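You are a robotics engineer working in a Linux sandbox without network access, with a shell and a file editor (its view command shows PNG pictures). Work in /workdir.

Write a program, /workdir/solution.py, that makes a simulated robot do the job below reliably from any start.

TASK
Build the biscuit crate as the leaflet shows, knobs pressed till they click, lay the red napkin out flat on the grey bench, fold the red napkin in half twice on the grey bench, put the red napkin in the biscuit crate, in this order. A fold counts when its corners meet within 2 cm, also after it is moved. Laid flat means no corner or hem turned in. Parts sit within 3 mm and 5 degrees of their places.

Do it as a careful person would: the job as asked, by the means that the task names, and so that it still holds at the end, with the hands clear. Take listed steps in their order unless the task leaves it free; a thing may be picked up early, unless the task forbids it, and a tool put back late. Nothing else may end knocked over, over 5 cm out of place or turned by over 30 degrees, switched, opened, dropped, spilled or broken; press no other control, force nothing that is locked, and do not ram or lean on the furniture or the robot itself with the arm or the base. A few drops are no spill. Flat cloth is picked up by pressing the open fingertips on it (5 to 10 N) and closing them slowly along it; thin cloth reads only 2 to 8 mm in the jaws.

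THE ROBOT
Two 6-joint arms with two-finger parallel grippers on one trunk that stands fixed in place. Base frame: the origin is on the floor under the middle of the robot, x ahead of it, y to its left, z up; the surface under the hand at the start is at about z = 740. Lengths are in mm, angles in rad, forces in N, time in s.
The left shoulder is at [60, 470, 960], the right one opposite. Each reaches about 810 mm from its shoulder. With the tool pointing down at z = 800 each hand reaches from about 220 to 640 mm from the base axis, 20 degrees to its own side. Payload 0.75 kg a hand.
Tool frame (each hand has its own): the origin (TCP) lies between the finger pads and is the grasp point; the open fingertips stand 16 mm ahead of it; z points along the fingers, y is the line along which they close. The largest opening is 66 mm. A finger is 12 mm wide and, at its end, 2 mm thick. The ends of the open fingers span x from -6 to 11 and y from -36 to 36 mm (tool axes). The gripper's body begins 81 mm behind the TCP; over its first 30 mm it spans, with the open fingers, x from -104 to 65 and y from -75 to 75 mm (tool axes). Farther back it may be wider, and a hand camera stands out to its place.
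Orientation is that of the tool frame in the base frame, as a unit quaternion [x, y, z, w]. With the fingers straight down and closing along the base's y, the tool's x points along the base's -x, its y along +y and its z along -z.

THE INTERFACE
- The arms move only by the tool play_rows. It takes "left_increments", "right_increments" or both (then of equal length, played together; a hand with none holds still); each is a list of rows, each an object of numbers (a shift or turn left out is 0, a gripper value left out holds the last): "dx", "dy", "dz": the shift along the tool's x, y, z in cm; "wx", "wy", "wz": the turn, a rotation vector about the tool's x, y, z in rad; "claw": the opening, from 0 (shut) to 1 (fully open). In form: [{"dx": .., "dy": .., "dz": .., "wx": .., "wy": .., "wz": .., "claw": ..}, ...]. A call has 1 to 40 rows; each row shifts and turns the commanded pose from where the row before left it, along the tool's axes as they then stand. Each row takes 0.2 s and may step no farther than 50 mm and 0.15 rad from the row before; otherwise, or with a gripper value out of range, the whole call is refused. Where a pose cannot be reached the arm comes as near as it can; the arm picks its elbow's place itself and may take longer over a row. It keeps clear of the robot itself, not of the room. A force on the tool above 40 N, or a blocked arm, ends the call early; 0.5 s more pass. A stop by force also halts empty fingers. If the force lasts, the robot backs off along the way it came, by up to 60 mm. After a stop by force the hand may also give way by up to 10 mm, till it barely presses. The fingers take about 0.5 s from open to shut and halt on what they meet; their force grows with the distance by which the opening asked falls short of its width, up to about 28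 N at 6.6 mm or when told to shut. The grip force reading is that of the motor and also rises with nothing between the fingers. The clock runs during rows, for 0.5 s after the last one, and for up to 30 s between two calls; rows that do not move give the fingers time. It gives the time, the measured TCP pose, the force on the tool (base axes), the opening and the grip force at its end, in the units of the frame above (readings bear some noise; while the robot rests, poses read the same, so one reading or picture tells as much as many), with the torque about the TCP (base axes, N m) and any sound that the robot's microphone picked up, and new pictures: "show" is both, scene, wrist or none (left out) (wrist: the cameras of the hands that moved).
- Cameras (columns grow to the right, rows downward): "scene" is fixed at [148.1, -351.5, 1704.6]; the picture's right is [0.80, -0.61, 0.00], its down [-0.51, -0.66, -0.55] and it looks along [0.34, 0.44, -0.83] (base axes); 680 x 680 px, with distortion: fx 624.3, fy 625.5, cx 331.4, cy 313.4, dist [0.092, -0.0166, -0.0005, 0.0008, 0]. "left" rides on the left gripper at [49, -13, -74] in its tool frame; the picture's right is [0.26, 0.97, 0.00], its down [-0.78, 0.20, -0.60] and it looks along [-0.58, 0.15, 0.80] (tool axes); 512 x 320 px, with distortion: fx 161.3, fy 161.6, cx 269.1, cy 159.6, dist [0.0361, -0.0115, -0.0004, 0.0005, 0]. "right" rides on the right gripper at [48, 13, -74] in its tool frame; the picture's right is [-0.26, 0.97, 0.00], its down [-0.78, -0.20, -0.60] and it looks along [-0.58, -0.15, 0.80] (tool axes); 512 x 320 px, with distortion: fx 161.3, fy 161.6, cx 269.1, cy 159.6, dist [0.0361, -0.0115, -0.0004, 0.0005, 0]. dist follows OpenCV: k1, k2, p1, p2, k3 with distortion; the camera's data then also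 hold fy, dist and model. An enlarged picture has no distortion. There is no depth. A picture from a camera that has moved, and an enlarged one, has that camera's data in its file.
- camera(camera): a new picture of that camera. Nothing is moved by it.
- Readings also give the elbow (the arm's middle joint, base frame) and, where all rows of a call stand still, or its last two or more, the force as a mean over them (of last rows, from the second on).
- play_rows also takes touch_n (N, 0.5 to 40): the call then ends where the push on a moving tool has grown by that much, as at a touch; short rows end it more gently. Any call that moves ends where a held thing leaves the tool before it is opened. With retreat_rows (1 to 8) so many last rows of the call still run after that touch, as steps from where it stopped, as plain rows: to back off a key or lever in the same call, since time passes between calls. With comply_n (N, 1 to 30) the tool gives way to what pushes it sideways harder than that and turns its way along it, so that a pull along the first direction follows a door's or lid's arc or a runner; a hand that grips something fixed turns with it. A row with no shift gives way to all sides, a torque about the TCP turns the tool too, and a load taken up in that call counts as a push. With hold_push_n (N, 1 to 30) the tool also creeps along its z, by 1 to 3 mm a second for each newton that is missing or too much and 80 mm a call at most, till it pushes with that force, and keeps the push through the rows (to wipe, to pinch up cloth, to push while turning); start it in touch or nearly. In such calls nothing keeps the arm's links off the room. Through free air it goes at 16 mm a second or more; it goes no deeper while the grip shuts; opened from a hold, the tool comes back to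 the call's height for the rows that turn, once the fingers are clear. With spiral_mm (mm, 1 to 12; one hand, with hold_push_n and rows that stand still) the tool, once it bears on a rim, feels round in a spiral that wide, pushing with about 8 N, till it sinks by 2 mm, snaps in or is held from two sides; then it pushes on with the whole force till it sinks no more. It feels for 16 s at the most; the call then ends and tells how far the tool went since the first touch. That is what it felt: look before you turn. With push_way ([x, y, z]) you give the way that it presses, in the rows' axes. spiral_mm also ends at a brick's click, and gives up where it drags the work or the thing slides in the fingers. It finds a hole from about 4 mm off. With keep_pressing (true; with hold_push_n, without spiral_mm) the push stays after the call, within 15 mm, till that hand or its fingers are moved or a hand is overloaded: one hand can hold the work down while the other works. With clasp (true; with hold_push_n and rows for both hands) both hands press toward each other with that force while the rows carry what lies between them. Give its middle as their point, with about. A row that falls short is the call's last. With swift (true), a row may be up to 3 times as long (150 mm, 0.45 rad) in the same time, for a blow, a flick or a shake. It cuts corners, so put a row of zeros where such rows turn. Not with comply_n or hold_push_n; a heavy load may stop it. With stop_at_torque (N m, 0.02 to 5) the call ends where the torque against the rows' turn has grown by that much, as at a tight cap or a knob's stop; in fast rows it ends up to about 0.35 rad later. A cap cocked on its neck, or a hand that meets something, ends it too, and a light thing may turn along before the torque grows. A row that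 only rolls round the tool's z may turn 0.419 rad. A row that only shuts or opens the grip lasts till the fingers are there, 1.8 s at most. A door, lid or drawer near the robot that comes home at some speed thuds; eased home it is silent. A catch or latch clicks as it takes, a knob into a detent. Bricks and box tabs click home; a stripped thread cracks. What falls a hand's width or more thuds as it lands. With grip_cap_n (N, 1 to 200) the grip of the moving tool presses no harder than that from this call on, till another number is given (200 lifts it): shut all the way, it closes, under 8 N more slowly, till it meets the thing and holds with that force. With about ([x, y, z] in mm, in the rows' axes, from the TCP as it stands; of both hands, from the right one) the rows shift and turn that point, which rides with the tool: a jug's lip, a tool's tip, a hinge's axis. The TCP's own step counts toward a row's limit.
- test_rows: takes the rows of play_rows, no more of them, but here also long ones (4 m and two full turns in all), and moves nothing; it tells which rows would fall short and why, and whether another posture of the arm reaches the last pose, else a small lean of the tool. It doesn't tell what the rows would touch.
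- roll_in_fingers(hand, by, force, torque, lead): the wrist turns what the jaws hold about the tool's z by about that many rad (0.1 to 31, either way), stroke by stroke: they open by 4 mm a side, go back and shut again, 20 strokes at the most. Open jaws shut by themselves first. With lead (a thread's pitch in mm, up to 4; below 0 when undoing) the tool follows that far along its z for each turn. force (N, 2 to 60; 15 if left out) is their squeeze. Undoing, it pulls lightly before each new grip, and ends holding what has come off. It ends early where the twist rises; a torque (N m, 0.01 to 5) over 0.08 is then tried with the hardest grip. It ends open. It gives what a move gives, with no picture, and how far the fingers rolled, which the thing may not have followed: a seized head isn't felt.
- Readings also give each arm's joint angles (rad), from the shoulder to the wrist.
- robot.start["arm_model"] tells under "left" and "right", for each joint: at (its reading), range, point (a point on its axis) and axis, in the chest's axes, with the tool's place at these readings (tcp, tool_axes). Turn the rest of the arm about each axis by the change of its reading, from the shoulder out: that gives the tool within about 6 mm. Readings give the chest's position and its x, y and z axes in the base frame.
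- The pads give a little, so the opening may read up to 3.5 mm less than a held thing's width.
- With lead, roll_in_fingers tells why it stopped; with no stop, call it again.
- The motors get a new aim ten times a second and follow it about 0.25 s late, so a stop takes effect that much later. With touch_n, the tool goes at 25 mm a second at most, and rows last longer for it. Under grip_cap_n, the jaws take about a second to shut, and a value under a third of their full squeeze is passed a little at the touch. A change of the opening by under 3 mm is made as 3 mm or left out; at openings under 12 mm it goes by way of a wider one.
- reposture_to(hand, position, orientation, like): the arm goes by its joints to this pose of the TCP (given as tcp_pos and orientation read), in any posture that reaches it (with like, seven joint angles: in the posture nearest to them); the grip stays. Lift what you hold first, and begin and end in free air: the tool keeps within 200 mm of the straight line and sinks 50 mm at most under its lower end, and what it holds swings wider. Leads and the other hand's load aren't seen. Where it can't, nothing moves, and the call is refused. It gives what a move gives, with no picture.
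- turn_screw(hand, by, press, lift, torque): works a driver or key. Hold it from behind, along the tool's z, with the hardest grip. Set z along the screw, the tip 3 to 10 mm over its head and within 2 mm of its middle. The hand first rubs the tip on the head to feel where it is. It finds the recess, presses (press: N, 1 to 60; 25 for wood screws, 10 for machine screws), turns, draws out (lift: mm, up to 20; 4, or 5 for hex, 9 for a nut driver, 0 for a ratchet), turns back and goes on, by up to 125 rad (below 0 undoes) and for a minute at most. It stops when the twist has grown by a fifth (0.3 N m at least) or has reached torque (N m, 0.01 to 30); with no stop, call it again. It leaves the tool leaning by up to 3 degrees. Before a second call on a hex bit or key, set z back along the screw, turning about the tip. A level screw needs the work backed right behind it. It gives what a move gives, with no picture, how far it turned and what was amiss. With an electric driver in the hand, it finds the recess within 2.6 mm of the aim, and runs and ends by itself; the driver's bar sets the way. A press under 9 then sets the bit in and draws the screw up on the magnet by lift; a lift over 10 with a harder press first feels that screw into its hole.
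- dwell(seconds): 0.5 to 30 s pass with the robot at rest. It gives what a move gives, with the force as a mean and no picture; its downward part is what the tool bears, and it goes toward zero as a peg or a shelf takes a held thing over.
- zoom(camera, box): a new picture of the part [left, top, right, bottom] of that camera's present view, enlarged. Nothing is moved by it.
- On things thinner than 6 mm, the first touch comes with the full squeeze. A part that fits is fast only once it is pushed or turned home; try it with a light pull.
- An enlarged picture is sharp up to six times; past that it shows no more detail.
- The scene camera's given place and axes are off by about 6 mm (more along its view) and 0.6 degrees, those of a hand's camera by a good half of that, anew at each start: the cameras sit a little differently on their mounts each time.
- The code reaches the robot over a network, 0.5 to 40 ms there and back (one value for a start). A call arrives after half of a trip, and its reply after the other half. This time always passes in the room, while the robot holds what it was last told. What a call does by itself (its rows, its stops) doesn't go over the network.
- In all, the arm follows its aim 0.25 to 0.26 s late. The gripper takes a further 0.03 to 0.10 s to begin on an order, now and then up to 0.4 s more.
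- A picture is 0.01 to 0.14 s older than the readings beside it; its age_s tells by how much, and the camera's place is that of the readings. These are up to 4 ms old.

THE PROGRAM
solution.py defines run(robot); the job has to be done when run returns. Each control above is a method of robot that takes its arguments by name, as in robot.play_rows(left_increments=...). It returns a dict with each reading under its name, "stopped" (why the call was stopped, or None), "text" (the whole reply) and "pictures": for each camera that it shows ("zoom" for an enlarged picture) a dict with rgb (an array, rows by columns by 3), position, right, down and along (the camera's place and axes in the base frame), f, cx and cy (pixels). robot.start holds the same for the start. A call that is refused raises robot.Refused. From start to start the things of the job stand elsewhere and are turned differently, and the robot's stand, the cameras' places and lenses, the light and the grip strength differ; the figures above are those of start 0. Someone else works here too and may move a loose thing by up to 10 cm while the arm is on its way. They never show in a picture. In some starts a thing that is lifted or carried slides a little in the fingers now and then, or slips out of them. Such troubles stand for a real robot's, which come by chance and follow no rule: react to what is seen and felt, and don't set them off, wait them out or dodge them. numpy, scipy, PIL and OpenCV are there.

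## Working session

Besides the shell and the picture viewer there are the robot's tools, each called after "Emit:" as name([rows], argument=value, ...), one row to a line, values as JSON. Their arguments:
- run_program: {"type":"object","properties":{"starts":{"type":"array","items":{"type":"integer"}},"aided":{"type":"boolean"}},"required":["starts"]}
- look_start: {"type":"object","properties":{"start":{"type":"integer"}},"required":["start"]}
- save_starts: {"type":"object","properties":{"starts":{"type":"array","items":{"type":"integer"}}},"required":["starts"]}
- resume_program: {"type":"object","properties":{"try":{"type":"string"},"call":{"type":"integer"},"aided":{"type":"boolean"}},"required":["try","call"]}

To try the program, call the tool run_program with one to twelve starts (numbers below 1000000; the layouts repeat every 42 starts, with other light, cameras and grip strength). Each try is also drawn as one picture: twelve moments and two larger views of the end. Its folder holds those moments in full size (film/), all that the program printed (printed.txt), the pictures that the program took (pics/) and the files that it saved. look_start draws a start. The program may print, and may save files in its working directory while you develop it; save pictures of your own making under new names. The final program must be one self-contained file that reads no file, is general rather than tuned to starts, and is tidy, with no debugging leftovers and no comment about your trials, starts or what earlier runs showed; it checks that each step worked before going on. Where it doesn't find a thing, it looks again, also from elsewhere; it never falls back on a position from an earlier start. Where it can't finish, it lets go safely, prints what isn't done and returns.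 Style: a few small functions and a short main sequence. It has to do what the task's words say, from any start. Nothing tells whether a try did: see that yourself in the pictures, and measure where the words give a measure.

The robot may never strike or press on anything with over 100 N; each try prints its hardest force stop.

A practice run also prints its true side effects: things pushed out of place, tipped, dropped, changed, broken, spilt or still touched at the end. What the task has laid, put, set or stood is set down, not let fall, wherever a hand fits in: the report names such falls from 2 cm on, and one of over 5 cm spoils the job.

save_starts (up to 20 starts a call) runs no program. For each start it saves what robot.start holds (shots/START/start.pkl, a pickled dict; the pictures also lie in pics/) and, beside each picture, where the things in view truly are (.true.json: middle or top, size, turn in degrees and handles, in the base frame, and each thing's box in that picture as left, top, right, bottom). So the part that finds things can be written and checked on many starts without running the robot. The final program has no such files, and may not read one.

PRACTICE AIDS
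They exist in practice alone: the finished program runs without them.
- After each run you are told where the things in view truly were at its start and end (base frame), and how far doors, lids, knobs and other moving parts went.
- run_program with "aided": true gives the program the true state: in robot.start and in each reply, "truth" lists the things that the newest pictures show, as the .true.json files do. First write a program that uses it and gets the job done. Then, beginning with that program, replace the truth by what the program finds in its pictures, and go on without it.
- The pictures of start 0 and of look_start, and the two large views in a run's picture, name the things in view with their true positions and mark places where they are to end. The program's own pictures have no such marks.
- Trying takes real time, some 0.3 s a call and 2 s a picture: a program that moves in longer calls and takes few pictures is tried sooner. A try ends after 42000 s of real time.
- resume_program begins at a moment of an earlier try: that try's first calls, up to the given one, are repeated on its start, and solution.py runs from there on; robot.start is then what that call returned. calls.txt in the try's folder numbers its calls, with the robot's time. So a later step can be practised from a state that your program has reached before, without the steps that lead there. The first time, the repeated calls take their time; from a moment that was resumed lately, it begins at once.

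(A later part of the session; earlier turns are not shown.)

```bash
cd /workdir && cat lib/m_hold.py lib/l_napkin.py
```

```text
# ---------------------------------------------------------------- holding the napkin
# A stance is a tool pose as six numbers that can be blended: the place of the fingertips,
# the hand's lean (a level rotation vector) and its turn about the upright (degrees).

TIPS = frame([3.75, 0, TIP])             # the middle of the fingers' ends, in the tool's frame
HOVER = BENCH + 115
BRINK = 258.0                            # fingertips are set down beyond this, clear of the bench's edge
LEANS = np.arange(-0.72, 0.73, 0.08)
DEPTH = 30.0                             # how much of a single hem a hand takes
GRIPS = {1: 2.0, 2: 3.0, 4: 3.0}         # the opening that holds so many layers without creasing them


def side_of(arm):
    return 1 if arm.side == "left" else -1


def tipped(toward, angle):
    """The lean that takes the hand's body toward a level direction."""
    return angle * np.cross(Z, toward)[:2]


def posed(stance):
    return frame(stance[:3], rotation([*stance[3:5], 0]) @ pointing_down(stance[5])) @ inv(TIPS)


def within_roll(arm, point, yaw, limit=180):
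    """The turn about the upright as the wrist has to reach it, with the hand at a point."""
    waist = heading(point - arm.shoulder)
    return waist + np.clip(wrap(yaw - waist), -limit, limit)


def stance_of(arm):
    axes, point = arm.goal[:3, :3], (arm.goal @ TIPS)[:3, 3]
    lean = unit(np.cross(-Z, axes[:, 2])) * np.arccos(np.clip(-axes[2, 2], -1, 1))
    return np.r_[point, lean[:2], within_roll(arm, point, heading(-rotation(-lean) @ axes[:, 0]))]


def moved(stance, by):
    return stance + np.r_[by, 0, 0, 0]


def eased(arm, stance):
    """The stance with the hand leaning back toward its shoulder as far as the arm needs."""
    def effort(tilt):
        q = arm.posture(posed(stance + tilt * back))
        return np.inf if q is None else strain(q) + 3 * tilt ** 2
    back = np.r_[0, 0, 0, np.cross(level(heading(stance[:3] - arm.shoulder)), Z)]
    return stance + min(np.arange(0, 1.4, 0.06), key=effort) * back


def holding(arm, point, inward, lean=(0, 0)):
    """A stance with the fingertips at a point and the inner finger toward a heading."""
    return eased(arm, np.r_[point, lean, within_roll(arm, np.array(point), inward - 90 * arm.inner, 160)])


def at_height(arm, height):
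    now = stance_of(arm)
    return eased(arm, moved(now, (BENCH + height - now[2]) * Z))


def unblocked(arms):
    """After a stop: cloth that shifts in the fingers is no reason to break off, but anything else is."""
    arm = next(iter(arms))
    if "left the tool" not in arm.stopped:
        raise Failed("a hand has met something")
    return arm


def glide(routes, step=14.0, rest=1, width=None, **options):
    """Takes one or both hands through their stances, in step with each other."""
    paths = {arm: [stance_of(arm)] for arm in routes}
    for stops in zip(*routes.values()):
        changes = [np.abs(stop - path[-1]) for stop, path in zip(stops, paths.values())]
        count = 1 + int(max(max(np.linalg.norm(d[:3]) / step, np.hypot(*d[3:5]) / 0.08, d[5] / 6) for d in changes))
        for stop, path in zip(stops, paths.values()):
            path += list(np.linspace(path[-1], stop, count + 1)[1:])
    paths = {arm: [posed(s) for s in path[1:] + path[-1:] * rest] for arm, path in paths.items()}
    while not play(paths, width, **options):
        arm = unblocked(paths)
        done = np.argmin([np.linalg.norm(gap(arm.pose, T)[:3]) for T in paths[arm]])
        paths = {arm: path[done:] for arm, path in paths.items()}


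def bear(arms, force):
    """Has the fingertips, which rest on something, press on it with this force."""
    aims = {}
    for arm in arms:
        start, arm.goal = arm.aim, shifted(arm.goal, (arm.pose[2, 3] - arm.goal[2, 3]) * Z)
        arm.aims([arm.goal], False)
        step = gap(start, arm.leaning(-force * Z))
        aims[arm] = [nudged(start, k * step) for k in (0, 0.25, 0.5, 0.75, 1, 1)]
    send({arm: [arm.goal] for arm in arms}, aims)


def come_near(stances, width):
    glide({arm: [moved(stance, 12 * Z)] for arm, stance in stances.items()}, width=width)
    for arm in stances:
        arm.settle()


def touch(stances):
    """Sets the fingertips down afresh, wherever they stand."""
    glide({arm: [moved(stance_of(arm), max(stance[2] + 7 - stance_of(arm)[2], 0) * Z), moved(stance, 7 * Z), moved(stance, -5 * Z)]
           for arm, stance in stances.items()}, 3, 2)


def lift_off(arms, height, **options):
    for arm in arms:
        arm.trim = np.zeros(6)
    glide({arm: [moved(stance_of(arm), k ** 1.6 * height * Z) for k in np.linspace(0.2, 1, 6)] for arm in arms}, rest=0, **options)


def back_off(arms, height=100):
    glide({arm: [at_height(arm, max(height, stance_of(arm)[2] - BENCH))] for arm in arms}, 20, 0)


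def footing(cell, arm, spot, inward, opening, inners=(1, -1), leans=LEANS, floor=0.0):
    """The easiest way to set both fingertips on the bench round a spot, in line with a heading:
    its cost, the stance, and which finger is ahead."""
    hand, ways = hand_points(opening), [(np.inf, None, 0)]
    for inner, lean in itertools.product(inners, leans if spot[0] - abs(level(inward)[0]) * opening / 2 > BRINK else ()):
        stance = np.r_[spot[:2], BENCH + floor + 2 + 5 * abs(lean), lean * level(inward)[:2], within_roll(arm, spot, inward - 90 * inner)]
        cost = 4 * lean ** 2 + column(arm, posed(stance), HOVER)[0]
        if cost < ways[-1][0] and cell.room_over(apply(posed(stance), hand[hand[:, 2] < -5])) > 8:
            ways.append((cost, stance, inner))
    return ways[-1]


def tilted(arm, stance, slope):
    """The stance with the inner fingertip raised and the outer one lowered."""
    return stance + np.r_[0, 0, 0, tipped(-arm.inner * level(stance[5] + 90), slope), 0]


def tip_height(arm, finger):
    """How high the inner (1) or the outer (-1) fingertip is."""
    return apply(arm.pose @ TIPS, finger * arm.inner * (arm.width / 2 + 1) * Y)[2]


def straddle(stances, opening, layers):
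    """Presses the outer fingertip of each hand on the bench and the inner one on the cloth, having felt how high each is.
    Gives how much higher the inner one is set."""
    come_near(stances, opening)
    touch({arm: tilted(arm, stance, (3 + 0.7 * layers) / opening) for arm, stance in stances.items()})
    bench = {arm: tip_height(arm, -1) for arm in stances}
    stances = {arm: moved(stance, (bench[arm] - BENCH) * Z) for arm, stance in stances.items()}
    touch({arm: tilted(arm, stance, (0.7 * layers - 2.5) / opening) for arm, stance in stances.items()})
    rises = {arm: np.clip(tip_height(arm, 1) - bench[arm] + 0.7, 0, 7) for arm in stances}
    touch({arm: tilted(arm, stance, rises[arm] / opening) for arm, stance in stances.items()})
    bear(stances, 6)
    log('  straddle', *[np.array([bench[a] - BENCH, rises[a] - 0.7, tip_height(a, -1) - bench[a], tip_height(a, 1) - bench[a]]) for a in stances])
    return rises


def gather(rises, opening, layers, drift=0.25):
    """Shuts each hand with both fingertips kept down, while it drifts toward the inner one by a share of their way."""
    grip, starts = GRIPS[layers], {arm: (tilted(arm, stance_of(arm), -rise / opening), arm.trim) for arm, rise in rises.items()}
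    pose = lambda arm, w: posed(moved(tilted(arm, starts[arm][0], rises[arm] / max(w, 0.55 * opening)),
                                      (opening - w) * drift * arm.inner * level(starts[arm][0][5] + 90)))
    for _ in range(4):
        widths = np.r_[np.arange(max(arm.width for arm in rises) - 4, 12, -4), grip, grip, grip]
        for arm in rises:
            arm.trim = starts[arm][1]
        if play({arm: [pose(arm, w) for w in widths] for arm in rises}, widths, False, grip_cap_n=200):
            break
        if "force" in arm.stopped:
            play({arm: [arm.goal] * 4 for arm in rises}, grip, False)
            break
    for arm in rises:
        if arm.width > grip + 4:         # a fold that stands across the jaws tips over when it is let loose
            log('  JAM', arm.side, arm.width)
            arm.grip(min(arm.width + 5, OPENING), lead=False)
            any(arm.play([arm.goal] * 4, grip, False) for _ in range(2))


def scoop(cell, hems, depth=DEPTH, layers=1, inners=None, leans=None):
    """Takes the napkin by a place on its edge for each hand (given with the heading into the cloth): one finger pins it,
    the other slides in over the bench and pushes the edge up against the first. False if an edge is not there."""
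    opening = min(depth + 16, OPENING)

    def plan(arm, point, inners):
        inward = hems[arm][1]
        spot = point + (depth + 1 - opening / 2) * level(inward)
        cost, stance, arm.inner = footing(cell, arm, spot, inward, opening, inners, [leans[arm]] if leans else LEANS)
        log('  plan', arm.side, cost, stance, arm.inner)
        return stance

    stances = {arm: plan(arm, hems[arm][0], [inners[arm]] if inners else (1, -1)) for arm in hems}
    if any(stance is None for stance in stances.values()):
        return False
    for arm, stance in stances.items():
        swing_over(arm, posed(stance), HOVER)
    glide({arm: [moved(stance, 55 * Z)] for arm, stance in stances.items()}, 20, 2, OPENING)
    edges = {arm: look_with(cell, arm, hem[0], 60).edge(*hem) for arm, hem in hems.items()}
    log('  edges', *hems.values(), *edges.values())
    stances = {arm: None if edge is None else plan(arm, edge, [arm.inner]) for arm, edge in edges.items()}
    if any(stance is None for stance in stances.values()):
        back_off(hems)
        return False
    gather(straddle(stances, opening, layers), opening, layers)
    w = [arm.width for arm in hems] #D
    lift_off(hems, 24, grip_cap_n=2 + 3 * layers)
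    log('  SCOOPED', depth, w, [arm.width for arm in hems], [arm.squeeze for arm in hems])
    peek(hems, 'up')
    return True


def pluck(cell, arm, spot, floor=0.0):
    """Pinches the napkin up from above. False if the hand cannot get there."""
    ways = (footing(cell, arm, spot, inward, 34, floor=floor) for inward in cell.chance.uniform(0, 180, 4))
    _, stance, arm.inner = min(ways, key=lambda way: way[0])
    if stance is None:
        return False
    swing_over(arm, posed(stance), HOVER + 10 * floor)
    come_near({arm: stance}, 34)
    touch({arm: stance})
    bear([arm], 6)
    gather({arm: 0}, 34, 1, 0)
    lift_off([arm], 24, grip_cap_n=5)
    log('  PLUCKED', arm.width, arm.squeeze)
    return True


def got_hold(*arms):
    """Whether each of the hands feels cloth between its fingers. If not, they let go."""
    if all(arm.squeeze > 0.25 for arm in arms):
        return True
    let_go(*arms)
    return False


def let_go(*arms):
    """Opens the hands just over the bench, so that what they hold springs out flat."""
    if any(stance_of(arm)[2] > BENCH + 45 for arm in arms):
        glide({arm: [at_height(arm, 28)] for arm in arms}, 10)
    any(play({arm: [arm.goal] * 3 for arm in arms}, 60, grip_cap_n=200) for _ in range(2))
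    back_off(arms)


def roll_out(arms, ahead, far, opening=50.0, clear=100):
    """Opens the hands low over the bench while the rear finger goes on toward a heading and tips the held hem over."""
    shares, paths = np.array([0.1, 0.25, 0.45, 0.7, 1, 1]), {}
    widths = 5 + (opening - 5) * np.minimum(1.5 * shares, 1)
    for arm in arms:
        front = arm.goal[:3, 1] * np.sign(arm.goal[:3, 1] @ level(ahead))
        paths[arm] = [shifted(arm.goal, k * (far * level(ahead) + 6 * Z) + w / 2 * front) for k, w in zip(shares, widths)]
    while not play(paths, widths, grip_cap_n=200):
        unblocked(arms)
        paths, widths = {arm: path[-3:] for arm, path in paths.items()}, widths[-3:]
    back_off(arms, clear)


def slide(routes, pin=None):
    """Sets the shut fingertips of one or both hands on the napkin and takes them through their stances.
    They draw it along, or stroke it where one hand pins it down."""
    for arm, route in routes.items():
        swing_over(arm, posed(route[0]), HOVER)
    firsts = {arm: route[0] for arm, route in routes.items()}
    come_near(firsts, 0)
    touch(firsts)
    bear(routes, 1.5)
    if pin:
        bear([pin], 11)
    glide({arm: [moved(stance, (stance_of(arm)[2] - route[0][2]) * Z) for stance in route[1:]] for arm, route in routes.items()}, 7)
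    lift_off(routes, 40)
    back_off(routes)


# ---------------------------------------------------------------- seeing the napkin

SIDE, CHECK, STRIPE = 327.0, 38.5, 12.0  # the napkin's side, and the pitch and width of its pale stripes
DOT = 1.5                                # mm to a pixel of the map
MAP = np.stack(np.meshgrid(np.arange(190, 730, DOT), np.arange(-700, 380, DOT), [BENCH + 1]), -1)[:, :, 0]


def weave(u, v):
    """The dye at a point, measured from the napkin's white corner: 0 is white or off the napkin, 1 is red."""
    inside = (np.minimum(u, v) > 0) & (np.maximum(u, v) < SIDE)
    return np.float32(inside * (0.5 * (u % CHECK > STRIPE) + 0.5 * (v % CHECK > STRIPE)))


def disc(radius):
    return cv2.getStructuringElement(cv2.MORPH_ELLIPSE, (2 * int(radius / DOT) + 1,) * 2)


def sample(chart, points):
    """The values of a map at a sheet of points."""
    return cv2.remap(np.float32(chart), np.float32((points[..., :2] - MAP[0, 0, :2]) / DOT), None, cv2.INTER_LINEAR)


def patch(T, half):
    """A square sheet of points round the origin of T, one for each pixel."""
    span = np.arange(-int(half / DOT), int(half / DOT) + 1) * DOT
    return apply(T, np.stack(np.meshgrid(span, span, [0]), -1)[:, :, 0])


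def unlike(dye, free, pattern, weights):
    """For each place of a pattern on a map, how much they differ where the view is free, and how much of the view is free."""
    over = lambda chart, kernel: cv2.filter2D(np.float32(chart), -1, np.float32(kernel), borderType=cv2.BORDER_CONSTANT)
    seen = np.maximum(over(free, weights), 1e-3)
    squares = over(free * dye ** 2, weights) - 2 * over(free * dye, weights * pattern) + over(free, weights * pattern ** 2)
    return np.sqrt(np.maximum(squares, 0) / seen), seen / weights.sum()


class Look:
    """The bench as it would look from straight above: its dye, where the view is free, and where the napkin is."""

    def __init__(self, things, picture, eye, floor=0.0, forearm=()):
        at = np.float32(picture.project(MAP + floor * Z, eye) - 0.5)
        flat = lambda image: cv2.remap(np.float32(image), at, None, cv2.INTER_LINEAR)
        hidden = (paint(things, lambda p: picture.project(p, eye), eye, tuple(picture.size)) >= 0) | (picture.likeness("robot") > 0.5)
        for point in forearm:
            radius = 26 * picture.f / max(apply(inv(eye), point)[2], 50)
            hidden |= cv2.circle(np.zeros(hidden.shape, np.uint8), picture.project(point, eye).astype(int).tolist(), int(radius), 1, -1) > 0
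        self.free = flat(~ndimage.binary_dilation(ndimage.binary_opening(hidden, iterations=2), iterations=3)) > 0.99
        self.dye = flat(picture.likeness("pink") + picture.likeness("red")) * self.free / 2
        cloth = (self.dye > 0.25) & (cv2.dilate(np.uint8(self.dye > 0.75), disc(14)) > 0)
        labels = ndimage.label(cv2.morphologyEx(np.uint8(cloth), cv2.MORPH_CLOSE, disc(9)))[0]
        self.mask = ndimage.binary_fill_holes(labels == 1 + np.argmax(np.bincount(labels.ravel(), minlength=2)[1:]))
        self.points = MAP[self.mask]
        self.area = len(self.points) * DOT ** 2
        self.whole = self.area > 0.1 * SIDE ** 2 and np.sum(cv2.dilate(np.uint8(self.mask), disc(6)) & ~self.free) < 0.004 * len(self.points)
        self.picture, self.eye = picture, eye #D

    def outline(self):
        pixels = max(cv2.findContours(np.uint8(self.mask), cv2.RETR_EXTERNAL, cv2.CHAIN_APPROX_NONE)[0], key=len)[:, 0]
        return ndimage.gaussian_filter1d(MAP[pixels[:, 1], pixels[:, 0]], 2, axis=0, mode="wrap")

    def rim(self):
        """Places all round the outline, each with the heading into the cloth and how well the stripes run with the outline there."""
        outline, places = self.outline(), []
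        for point, way in list(zip(outline, np.roll(outline, -14, axis=0) - np.roll(outline, 14, axis=0)))[::8]:
            inward = max(heading(way) + 90, heading(way) - 90, key=lambda h: sample(self.mask, patch(frame(point + 9 * level(h)), 6)).sum())
            dye = sample(self.dye, patch(frame(point + 27 * level(inward), turn(Z, inward)), 26))
            places.append((point, inward, (dye.mean(0).var() + dye.mean(1).var()) / (dye.var() + 1e-3)))
        return places

    def corners(self):
        """The napkin's own corners that lie open on the bench, the clearest first: how unlike the pattern each is,
        its pose (x and y along its hems), and its number in the round of four."""
        window = tuple(slice(s.start, s.stop, 2) for s in ndimage.find_objects(cv2.dilate(np.uint8(self.mask), disc(45)))[0])
        trials = []
        for number, angle in itertools.product(range(4), range(0, 360, 4)):
            local = patch(frame(R=turn(Z, -angle)), 58)
            depth = local[..., :2].min(-1)
            weights = (depth > -13) * ramp(np.linalg.norm(local, axis=-1), 58, 30)
            uv = (local - [SIDE / 2, SIDE / 2, 0]) @ turn(Z, 90 * number).T + SIDE / 2
            pattern = cv2.GaussianBlur(weave(uv[..., 0], uv[..., 1]), (0, 0), 1.2)
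            differs, seen = unlike(self.dye[window], self.free[window], pattern[::2, ::2], weights[::2, ::2])
            trials.append(np.where(seen > 0.85, differs, 1))
        least, which = np.min(trials, axis=0), np.argmin(trials, axis=0)
        best = (least < 0.2) & (least == ndimage.minimum_filter(least, int(30 / DOT)))
        found = [(float(d), frame(p, turn(Z, 4 * (k % 90))), k // 90) for d, p, k in zip(least[best], MAP[window][best], which[best])]
        return sorted(found, key=lambda corner: corner[0])

    def squares(self, least=0.55):
        """The middles of the red squares, of which at least so much is to be seen."""
        _, _, stats, middles = cv2.connectedComponentsWithStats(np.uint8(self.mask & (self.dye > 0.75)), connectivity=4)
        share = stats[:, 4] * (DOT / (CHECK - STRIPE)) ** 2
        return MAP[0, 0, :2] + DOT * middles[(share > least) & (share < 1.45)]

    def edge(self, point, inward):
        """Where the napkin begins along a line through a point; None if it does not begin near there."""
        steps = np.arange(-36, 37.0)
        line_up = apply(frame(point, turn(Z, inward)), np.stack(np.meshgrid(steps, np.arange(-13, 14), [0]), -1)[:, :, 0])
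        cloth = (2 * (sample(self.dye, line_up).mean(0) > 0.2) - 1) * (sample(self.free, line_up).mean(0) > 0.5)
        at = np.argmin(np.cumsum(cloth))
        if 8 <= at < len(steps) - 9 and cloth[at - 8:at].mean() < -0.5 < 0.5 < cloth[at + 1:at + 9].mean():
            return point + (steps[at] + 0.5) * level(inward)

    def box(self):
        """The four corners of the napkin as it lies: near right, far right, far left, near left."""
        points = np.c_[cv2.boxPoints(cv2.minAreaRect(np.float32(self.points[:, :2]))), [BENCH + 1] * 4]
        return self.trued(points[[np.argmax(points @ level(wrap(heading(points[1] - points[0]), 90) + a)) for a in (-135, -45, 45, 135)]])

    def tips(self):
        """The points of the napkin that reach farthest into the corners of its box."""
        box = self.box()
        return self.trued(self.points[np.argmax(self.points @ (box - box.mean(0)).T, axis=0)])

    def trued(self, points):
        """Four rough corners, each moved on to the edges next to it where these are to be seen."""
        corners = points.copy()
        for i, side in itertools.product(range(4), (-1, 1)):
            along, across = (unit(points[(i + k) % 4] - points[i]) for k in (side, -side))
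            found = self.edge(points[i] + 30 * along + 8 * across, heading(across))
            corners[i] += 0 if found is None else (found - points[i]) @ across * across
        return corners


def grid_of(places):
    """Numbers the middles of red squares by row and column, from 0. Also gives the grid's two steps."""
    steps = (places[:, None] - places).reshape(-1, 2) @ [1, 1j]
    axes = turn(Z, np.degrees(np.angle((steps[np.abs(np.abs(steps) - CHECK) < 5] ** 4).sum())) / 4)[:2, :2]
    checks = places @ axes / CHECK
    numbers = np.round(checks - np.angle(np.exp(2j * np.pi * checks).sum(0)) / (2 * np.pi))
    return numbers - numbers.min(0), CHECK * axes.T


def flaws(look):
    """The places where a square of the napkin is not to be seen, or a corner or hem is missing round them, the worst first.
    None unless it lies open enough for its squares to be in their rows."""
    places = look.squares()
    log('   squares', len(places), 'area', look.area / SIDE ** 2)
    if len(places) < 54:
        return None
    numbers, steps = grid_of(places)
    bends = places - numbers @ steps
    if np.any(numbers.max(0) != 7) or np.ptp(bends, axis=0).max() > 28:
        return None

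    def spread(checks):
        weights = np.exp(-2.5 * np.linalg.norm(checks[..., None, :] - numbers, axis=-1))
        return checks @ steps + weights @ bends / weights.sum(-1, keepdims=True)

    uv = np.stack(np.meshgrid(*[np.arange(-9, SIDE + 9, DOT)] * 2, indexing="ij"), -1)
    pattern, checks = weave(uv[..., 0], uv[..., 1]), (uv - (CHECK + STRIPE) / 2) / CHECK
    sheets = [spread(np.where(flips, 7 - checks, checks)) for flips in itertools.product((0, 1), repeat=2)]
    sheet = min(sheets, key=lambda points: np.abs(sample(look.dye, points) - pattern).mean())
    missing = cv2.distanceTransform(np.uint8((sample(look.dye, sheet) < 0.15) & (cv2.blur(pattern, (3, 3)) > 0.2)), cv2.DIST_L2, 5) * DOT
    log('   flat: ripple', float(np.ptp(bends, axis=0).max()), 'missing', float(missing.max()))
    found = [sheet.reshape(-1, 2)[missing.argmax()]] * int(missing.max() > 6.5)
    found += [spread(np.array(check)) for check in np.ndindex(8, 8) if not np.all(numbers == check, axis=1).any()]
    return [np.r_[place, BENCH + 1] for place in found]


def look_with(cell, arm, middle, half, floor=0.0):
    """A look at a square of the bench with a hand's camera, or with the scene camera."""
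    picture, eye = cell.views([np.r_[middle[:2], BENCH] + block([-half, half], [-half, half], [0])], [arm] if arm else [], not arm)[0]
    things = [thing for thing in cell.things if thing is not cell.base or not floor]
    look = Look(things, picture, eye.T, floor, () if arm else cell.right.bones(cell.right.joints)[1])
    draw_look(look, middle, half)
    return look


def look_over(cell, arm, spot, half=190, floor=0.0):
    """A look from above with a free hand."""
    target = np.r_[spot[:2], BENCH]
    poses = [aimed(arm, target, 140 + half, heading(arm.shoulder - target), elevation) for elevation in (88 if floor else 75, 65, 55, 45)]
    arm.swing(next((T for T in poses if arm.posture(T) is not None), poses[-1]))
    arm.grip(OPENING, 1)
    return look_with(cell, arm, target, half, floor)


def find_napkin(cell, near=(455, 0), half=360):
    """Looks for the napkin with the scene camera, and with the hands' cameras where that does not show all of it."""
    cell.room_over = relief(cell.things)
    clear_view(cell, near)
    looks = [look_with(cell, None, near, half)]
    for spot in ((480, -250), (620, -400), (470, 80)):
        park(*cell.arms)
        if looks[-1].whole:
            return looks[-1]
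        spot = looks[-1].points.mean(0) if looks[-1].area > 0.04 * SIDE ** 2 else spot
        looks.append(look_over(cell, cell.left if spot[1] > -120 else cell.right, spot, 260))
    park(*cell.arms)
    look = max(looks, key=lambda look: look.area)
    if look.area < 0.1 * SIDE ** 2:
        raise Failed("the napkin is not to be seen")
    return look
```

```bash
cd /workdir && cat lib/g_arm.py lib/h_cell.py
```

```text
# ---------------------------------------------------------------- arms

UPPER, FOREARM, HAND, ELBOW_OFFSET = 305.85, 300.0, 199.8, 0.196
FLANGE = np.array([[0.0, 0, 1], [0, 1, 0], [-1, 0, 0]])
LIMITS = np.array([[-2.9, 2.9], [-1.7, 1.19], [0.5, 2.9], [-2.9, 2.9], [-1.65, 2.05], [-2.9, 2.9]])
SLACK = 10.0
EASY = np.array([0, 0, 0, 0, 1.0, 0])
STIFFNESS = np.array([200, 200, 200, 60, 60, 60]) * 1e3      # N mm / rad
HAND_BOXES = (((-26, 26), (-79, 79), (-98, -70)), ((20, 69), (-35, 35), (-95, -64)),      # the hand's body in tool axes, with a margin
              ((-122, -22), (-28, 28), (-140, -88)), ((-45, 45), (-45, 45), (-250, -98)))
HAND_CORNERS = np.vstack([block(*box) for box in HAND_BOXES])
HAND_BALLS = np.array([[-87, 0, -116, 41], [-2, -26, -75, 62], [-2, 26, -75, 62], [41, 0, -86, 36], [0, 0, -172, 53]])


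def links(q):
    """Elbow, wrist and tool pose at the joint angles q, from the shoulder."""
    waist = rotation(q[0] * Z)
    fore = waist @ rotation((q[1] + q[2] - np.pi / 2) * Y) @ rotation(q[3] * X)
    R = fore @ rotation(q[4] * Y) @ rotation(q[5] * X) @ FLANGE
    elbow = UPPER * waist @ [np.sin(q[1] + ELBOW_OFFSET), 0, np.cos(q[1] + ELBOW_OFFSET)]
    wrist = elbow + FOREARM * fore[:, 0]
    return elbow, wrist, frame(wrist + HAND * R[:, 2], R)


def angles(T, near):
    """Joint angles for a tool pose (from the shoulder), the wrist's as near as can be to `near`."""
    w = T[:3, 3] - HAND * T[:3, 2]
    span = np.linalg.norm(w)
    bend = np.arccos(np.clip((span ** 2 - UPPER ** 2 - FOREARM ** 2) / (2 * UPPER * FOREARM), -1, 1))
    q = [np.arctan2(w[1], w[0]),
         np.arccos(w[2] / span) - np.arctan2(FOREARM * np.sin(bend), UPPER + FOREARM * np.cos(bend)) - ELBOW_OFFSET,
         bend + ELBOW_OFFSET]
    rest = (rotation(q[0] * Z) @ rotation((q[1] + q[2] - np.pi / 2) * Y)).T @ T[:3, :3] @ FLANGE.T
    a, b, c = np.arctan2(rest[1, 0], -rest[2, 0]), np.arccos(np.clip(rest[0, 0], -1, 1)), np.arctan2(rest[0, 1], rest[0, 2])
    wrists = [near[3:] + wrap(np.array(v) - near[3:], 2 * np.pi) for v in ((a, b, c), (a + np.pi, -b, c + np.pi))]
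    return np.r_[q, min(wrists, key=lambda v: np.abs(v - near[3:]) @ [1, 1, 0.3])]


def off_trunk(q):
    """How far the hand, as balls (middle and radius), stays from the trunk and from the foot of its arm."""
    x, y, z = apply(links(q)[2], HAND_BALLS[:, :3]).T
    outside = (x - 109, z + 135), (np.hypot(x, y) - 103, z + 81), (np.hypot(x, y) - 74, z + 37)
    return (np.linalg.norm(np.maximum(outside, 0), axis=1) - HAND_BALLS[:, 3]).min()


def lags(q):
    """How far friction and weight hold each joint back while its reading rises, and while it falls."""
    lifting = 0.65 + 0.004 * np.hypot(*links(q)[1][:2])
    return np.radians([[-0.12, 0.25, 0.0, -0.15, -0.25, -0.15], [0.12, lifting, 0.7, 0.15, 0.25, 0.15]])


def line(start, *stops, step=25.0):
    """Poses along straight lines from the start through the stops."""
    path = [start]
    for T in stops:
        A, d = path[-1], gap(path[-1], T)
        n = int(np.ceil(max(np.linalg.norm(d[:3]) / step, np.linalg.norm(d[3:]) / min(0.1, step / 150), 0.5)))
        path += [nudged(A, d * (i + 1) / n) for i in range(n)]
    return path[1:]


def stop_in(reply):
    """Why a call ended early, if it did."""
    return reply["stopped"] or ("out of reach" if "out of reach" in reply["text"] else None)


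class Arm:
    """One arm. pose is where the tool truly is, goal where it was last sent, aim what the motors were told for that."""

    def __init__(self, robot, side):
        self.robot, self.side, self.camera = robot, side, Camera(robot, side)
        self.signs = np.array([-1, 1, 1, -1, 1, -1]) if side == "left" else np.ones(6)
        self.shoulder = np.add(robot.start["chest position"], robot.start["arm_model"][side]["point"][1])
        self.errors = np.zeros(15)       # of the joints' zeros, of the shoulder's place, and of the camera's mount
        self.sightings, self.clicks = [], 0
        self.read(robot.start)
        self.goal, self.q, self.aim, self.way = self.pose, self.joints, self.told(self.joints), np.ones(6)
        self.at, self.trim = self.joints, np.zeros(6)
        self.inner = 1                   # which finger, by the tool's y, is on the side of the cloth that the hand holds
        self.wall = 618.0                # the room's left wall lies beyond this
        self.mount = inv(self.aim) @ self.camera.first.eye

    def read(self, reply):
        get = lambda name: np.array(reply[f"{self.side}_{name}"], float)
        told = frame(get("tcp_pos") - self.shoulder, Rotation.from_quat(get("orientation")).as_matrix())
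        self.joints = angles(told, np.delete(get("joint angles"), 2) * self.signs)
        self.width, self.squeeze = float(get("width")), float(get("grasp_force"))
        self.force = get("wrist_force") #D
        self.stopped, self.clock = stop_in(reply), reply["clock"]
        self.clicks += any(line.startswith("heard") and ("snap" in line or "click" in line) for line in reply["text"].splitlines())

    @property
    def pose(self):
        return self.forward(self.joints, self.errors)

    def bones(self, q):
        """Points along the upper arm, the forearm and the hand."""
        elbow, wrist, tool = links(q)
        return np.linspace([0 * Z, elbow, wrist], [elbow, wrist, tool[:3, 3]], 16, axis=1) + self.shoulder

    def told(self, q):
        return shifted(links(q)[2], self.shoulder)

    def forward(self, q, errors):
        return shifted(links(q + errors[:6])[2], self.shoulder + errors[6:9])

    def posture(self, T, near=EASY, slack=0.0):
        """The joint readings at which the tool truly is at T; None where it is out of reach.
        Plans keep a margin, of which a move may use some (slack, mm) for its corrections."""
        q = angles(shifted(T, -self.shoulder - self.errors[6:9]), near) - self.errors[:6]
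        x, y, z = apply(T, HAND_CORNERS).T
        by_shelf, by_leaflet = (x > 500) & (y < -540 - slack), (y > -190) & (z < 1020) & (x > 655 + slack + 0.45 * (z - BENCH))
        clear = y.max() < self.wall + slack and not np.any(by_shelf | by_leaflet)
        within = np.all(np.abs(q - LIMITS.mean(1)) < np.ptp(LIMITS, axis=1) / 2 + 0.012 * slack)
        return q if clear and within and (x.min() > 220 or off_trunk(q) > 6 - 2 * slack) else None

    def postures(self, path, q, slack=0.0):
        """The joint readings along a path that begins next to q; None where the arm cannot follow it."""
        found = [q]
        for T in path:
            found.append(self.posture(T, found[-1], slack))
            if found[-1] is None or np.abs(found[-1] - found[-2]).max() > 0.6:
                return None
        return found[1:]

    # the camera on the hand

    def joints_of(self, picture):
        return angles(shifted(picture.eye @ inv(self.mount), -self.shoulder), self.joints)

    def eye(self, q, errors=None):
        errors = self.errors if errors is None else errors
        return self.forward(q, errors) @ nudged(self.mount, errors[9:])

    def learn(self, q, eye):
        """Takes in where the camera was found to be at these joint readings, and works out the arm's errors anew."""
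        noise = eye.doubt + np.diag(np.repeat([0.3, 0.001], 3)) ** 2
        self.sightings.append((q, eye.T, np.linalg.cholesky(np.linalg.inv(noise)).T))
        usual = np.r_[np.radians([1, 0.7, 0.7, 3, 3, 3]), 5, 5, 3, 4, 4, 4, np.radians([0.35] * 3)]
        misses = lambda x: np.concatenate([x] + [w @ gap(self.eye(q, x * usual), T) for q, T, w in self.sightings])
        self.errors = least_squares(misses, self.errors / usual, loss="soft_l1", f_scale=3).x * usual

    # moving

    def aim_for(self, q, lead=True):
        """What to tell the motors for these readings."""
        if lead:
            moves = np.abs(q - self.at) > 0.0015
            self.way, self.at = np.where(moves, np.sign(q - self.at), self.way), np.where(moves, q, self.at)
        self.q = q
        return self.told(q - np.where(self.way > 0, *lags(q)) + self.trim)

    def aims(self, path, lead):
        postures = self.postures(path, self.q, SLACK)
        if postures is None:
            raise Failed(f"the {self.side} arm cannot reach {path[-1][:3, 3].round()}")
        return [self.aim] + [self.aim_for(q, lead) for q in postures]

    def took(self, reply, path, aims):
        """Notes a reply. After a stop the aim is about where the tool is."""
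        self.read(reply)
        self.goal, self.aim = path[-1], aims[-1]
        if self.stopped:
            self.goal, self.q, self.aim, self.trim = self.pose, self.joints, self.told(self.joints - lags(self.joints).mean(0)), np.zeros(6)
        self.at = np.where(np.abs(self.joints - self.at) > 0.009, self.joints, self.at)

    def play(self, path, width=None, lead=True, **options):
        return play({self: path}, width, lead, **options)

    def move(self, *stops, step=25.0, rest=0, **options):
        path = line(self.goal, *stops, step=step)
        return self.play(path + path[-1:] * rest, **options)

    def grip(self, width, rows=3, **options):
        self.play([self.goal] * rows, width, **options)

    def settle(self):
        """Reads the arm anew, and from now on allows for what its joints have fallen short by."""
        self.read(self.robot.dwell(seconds=0.5))
        self.trim += 0.5 * np.clip(self.q - self.joints, -0.008, 0.008)

    def relax(self, rows=2):
        """Stops pushing on whatever the tool touches."""
        self.play(line(self.goal, self.pose, step=6) + [self.pose] * rows, lead=False)

    def leaning(self, force):
        """The aim at which the tool, which rests on something, pushes on it with this force."""
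        slopes = np.array([gap(links(self.q)[2], links(self.q + 1e-4 * d)[2])[:3] / 1e-4 for d in np.eye(6)])
        self.trim = slopes @ force / STIFFNESS
        return self.aim_for(self.q, False)

    def lean_on(self, force):
        aims = [self.aim] + line(self.aim, self.leaning(force), step=2.5)
        return send({self: [self.goal]}, {self: aims + aims[-1:]})

    def rise(self, height, step=25.0):
        """Goes straight up as far as the arm can, and the rest of the way by raising its upper arm."""
        path = [self.goal] + line(self.goal, shifted(self.goal, max(height - self.goal[2, 3], 0) * Z), step=step)
        while len(path) > 1 and self.postures(path, self.q, SLACK) is None:
            path.pop()
        q = (self.postures(path, self.q, SLACK) or [self.q])[-1]
        while path[-1][2, 3] < height - 3 and q[1] > LIMITS[1, 0]:
            q = q - [0, step / 600, 0, 0, 0, 0]
            path.append(self.forward(q, self.errors))
        self.play(path[1:] or path)

    def off_wall(self, T, q):
        """A pose next to T with room for the hand to turn, and its posture; None if T has that room."""
        short = max(T[1, 3], (T[:3, 3] - HAND * T[:3, 2])[1]) + 135 - self.wall
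        postures = self.postures(line(T, shifted(T, -short * Y)), q) if short > 0 else None
        return postures and (shifted(T, -short * Y), postures[-1])

    def swing(self, T, q=None):
        """Goes to T by the joints, through free air."""
        q = self.posture(T) if q is None else q
        if q is None:
            raise Failed(f"the {self.side} arm cannot reach {T[:3, 3].round()}")
        leaving, coming = self.off_wall(self.goal, self.q), self.off_wall(T, q)
        if leaving:
            self.move(leaving[0])
        self.reposture(*(coming or (T, q)))
        if coming:
            self.move(T)

    def reposture(self, T, q):
        """One move by the joints or, where the robot finds no way at once, several that turn the wrist high over the bench."""
        if not self.by_joints(T, q):
            for wrist in np.linspace(self.joints[3:], q[3:], 5):
                high = np.r_[0.6 * self.signs[0], -0.1, 1.9, wrist]
                self.by_joints(self.forward(high, self.errors), high)
            if not self.by_joints(T, q):
                raise Failed(f"the {self.side} arm finds no way to {T[:3, 3].round()}")

    def by_joints(self, T, q):
        before, self.trim = (self.q, self.at, self.way), np.zeros(6)
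        aim = self.aim_for(q)
        try:
            self.took(self.robot.reposture_to(
                hand=self.side, position=aim[:3, 3].tolist(), orientation=Rotation.from_matrix(aim[:3, :3]).as_quat().tolist(),
                like=np.insert(q * self.signs, 2, 0).tolist()), [T], [aim])
        except self.robot.Refused as reason:
            log('   REFUSED swing', self.side, self.joints, q, str(reason)[:90])
            self.q, self.at, self.way = before
            return False
        return True


def play(paths, width=None, lead=True, **options):
    """Plays a path for one arm, or equally long ones for both. True if it ran to its end."""
    return send(paths, {arm: arm.aims(path, lead) for arm, path in paths.items()}, width, **options)


def send(paths, aims, width=None, **options):
    count = len(next(iter(aims.values()))) - 1
    rows = {arm: [] for arm in paths}
    for i, opening in enumerate(np.broadcast_to(width, count)):
        steps = {arm: gap(poses[i], poses[i + 1]) for arm, poses in aims.items()}
        parts = int(max(max(np.linalg.norm(d[:3]) / 48, np.linalg.norm(d[3:]) / 0.145) for d in steps.values())) + 1
        for (arm, d), k in itertools.product(steps.items(), range(parts)):
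            axes = nudged(aims[arm][i], d * k / parts)[:3, :3]
            row = dict(zip(("dx", "dy", "dz", "wx", "wy", "wz"), (np.r_[d[:3] @ axes / 10, d[3:] @ axes] / parts).tolist()))
            rows[arm].append(row if opening is None else dict(row, claw=float(opening) / OPENING))
    first = next(iter(paths))
    for i in range(0, len(rows[first]), 40):
        reply = first.robot.play_rows(**{arm.side + "_increments": rows[arm][i:i + 40] for arm in paths}, **options)
        if stop_in(reply):
            break
    for arm, path in paths.items():
        arm.took(reply, path, aims[arm])
    return not stop_in(reply)


# ---------------------------------------------------------------- looking

CLOSE = (3, 1.5, 0.8, 0.6)               # how far (mm) the rounds of a fit look for an edge
NEAR = (8, 5) + CLOSE
FAR = (30, 20, 12) + NEAR
PATIENCE = 7000.0                        # seconds after which nothing is begun anew


class Cell:
    """The robot, and what is known of the things on the bench."""

    def __init__(self, robot):
        self.robot = robot
        self.arms = self.left, self.right = Arm(robot, "left"), Arm(robot, "right")
        self.scene = Camera(robot, "scene")
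        self.scene_eye = self.scene.first.eye
        self.things, self.base, self.rack = [], None, None
        self.watcher = self.right        # the arm whose camera is on the crate
        self.chance = np.random.default_rng(0)     # varies the way of a renewed attempt
        self.missed = []                 # places where the napkin has just not been got hold of
        self.built = {}                  # the parts on the base, each with its place in the base's frame

    def has_time(self):
        return max(arm.clock for arm in self.arms) < PATIENCE

    def place_crate(self, T):
        self.base.T = T
        for part, place in self.built.items():
            part.T = T @ place

    def views(self, regions, arms=(), scene=True, trust=1.0):
        """Enlarged pictures of each region (a set of points), each with a Guess of its camera."""
        views = []
        if scene:
            eye = Guess(self.scene_eye, None, 0.3 * trust, 0.02 * trust)
            views += [(self.scene.shoot(self.scene.box_round(points, eye.T)), eye) for points in regions]
        for arm in arms:
            pictures = [arm.camera.shoot(arm.camera.box_round(points, arm.eye(arm.joints))) for points in regions]
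            eye = Guess(arm.eye(arm.joints_of(pictures[len(pictures) // 2])), None, trust, 0.15 * trust)
            views += [(picture, eye) for picture in pictures]
        return views

    def fit(self, views, things, reaches=NEAR):
        fit(views, things, [t for t in self.things if t not in things], reaches)


def aimed(arm, target, distance, bearing, elevation, roll=0.0, off=25.0):
    """The tool pose from which the hand's camera sees the target clear of the fingers."""
    sight = -(np.cos(np.radians(elevation)) * level(bearing) + np.sin(np.radians(elevation)) * Z)
    right = unit(np.cross(Z, sight))
    axes = np.column_stack([right, np.cross(sight, right), sight]) @ turn(Z, roll) @ turn(X, -off)
    return frame(target - distance * sight, axes) @ inv(arm.mount)


def park(*arms):
    for arm in arms:
        T = frame([250, 470 if arm.side == "left" else -450, 1020], pointing_down())
        if not np.allclose(arm.goal, T):
            arm.swing(T)


def clear_view(cell, middle):
    """Takes the hands to where they hide least of a place from the scene camera."""
    arm, eye = cell.right, cell.scene_eye[:3, 3]
    sights = unit(np.r_[middle[:2], BENCH] + block(*[np.linspace(-210, 210, 11)] * 2, [0]) - eye)

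    def hidden(T):
        body = arm.bones(arm.posture(T)).reshape(-1, 3) - eye
        return np.mean(np.linalg.norm(np.cross(sights[:, None], body), axis=-1).min(1) < 65)

    park(*cell.arms)
    rest = min(arm.goal, frame([230, -620, 950], pointing_down(-40)), frame([760, -450, 930], pointing_down(0, 50)), key=hidden)
    if rest is not arm.goal:
        arm.swing(rest)


def calibrate(cell, arm, base):
    """Finds the errors of an arm's readings by looking at the crate's base from several sides."""
    side = 1 if arm.side == "left" else -1
    for distance, turned, elevation, roll in ((300, 0, 55, 0), (260, 35, 65, 50), (300, -30, 45, -40), (240, 20, 80, -50),
                                              (360, 30, 40, 10), (260, -15, 60, 60), (330, 0, 70, 0)):
        target = base.T[:3, 3] + 30 * Z
        T = aimed(arm, target, distance, heading(arm.shoulder - target) + side * turned, elevation, side * roll)
        if arm.posture(T) is None:
            continue
        arm.swing(T)
        arm.grip(OPENING, 1)
        base.expect(base.T)
        picture = arm.camera.shoot()
        eye = Guess(arm.eye(arm.joints_of(picture)), None, 10, 4)
        cell.fit([(picture, eye)], [base], (30,) + FAR)
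        pictures = [arm.camera.shoot(arm.camera.box_round(apply(base.T, block(xs, ys, [0, 80])), eye.T, 0))
                    for xs in ((-140, -40), (40, 140)) for ys in ((-140, -40), (40, 140))]
        cell.fit([(picture, eye) for picture in pictures], [base], CLOSE)
        log('cal', arm.side, base.matched, base.seen, gap(eye.prior, eye.T)[:3], np.degrees(gap(eye.prior, eye.T)[3:]))
        if base.share > 0.45:
            arm.learn(arm.joints_of(pictures[2]), eye)
    log('errors', np.degrees(arm.errors[:6]), arm.errors[6:12])
```

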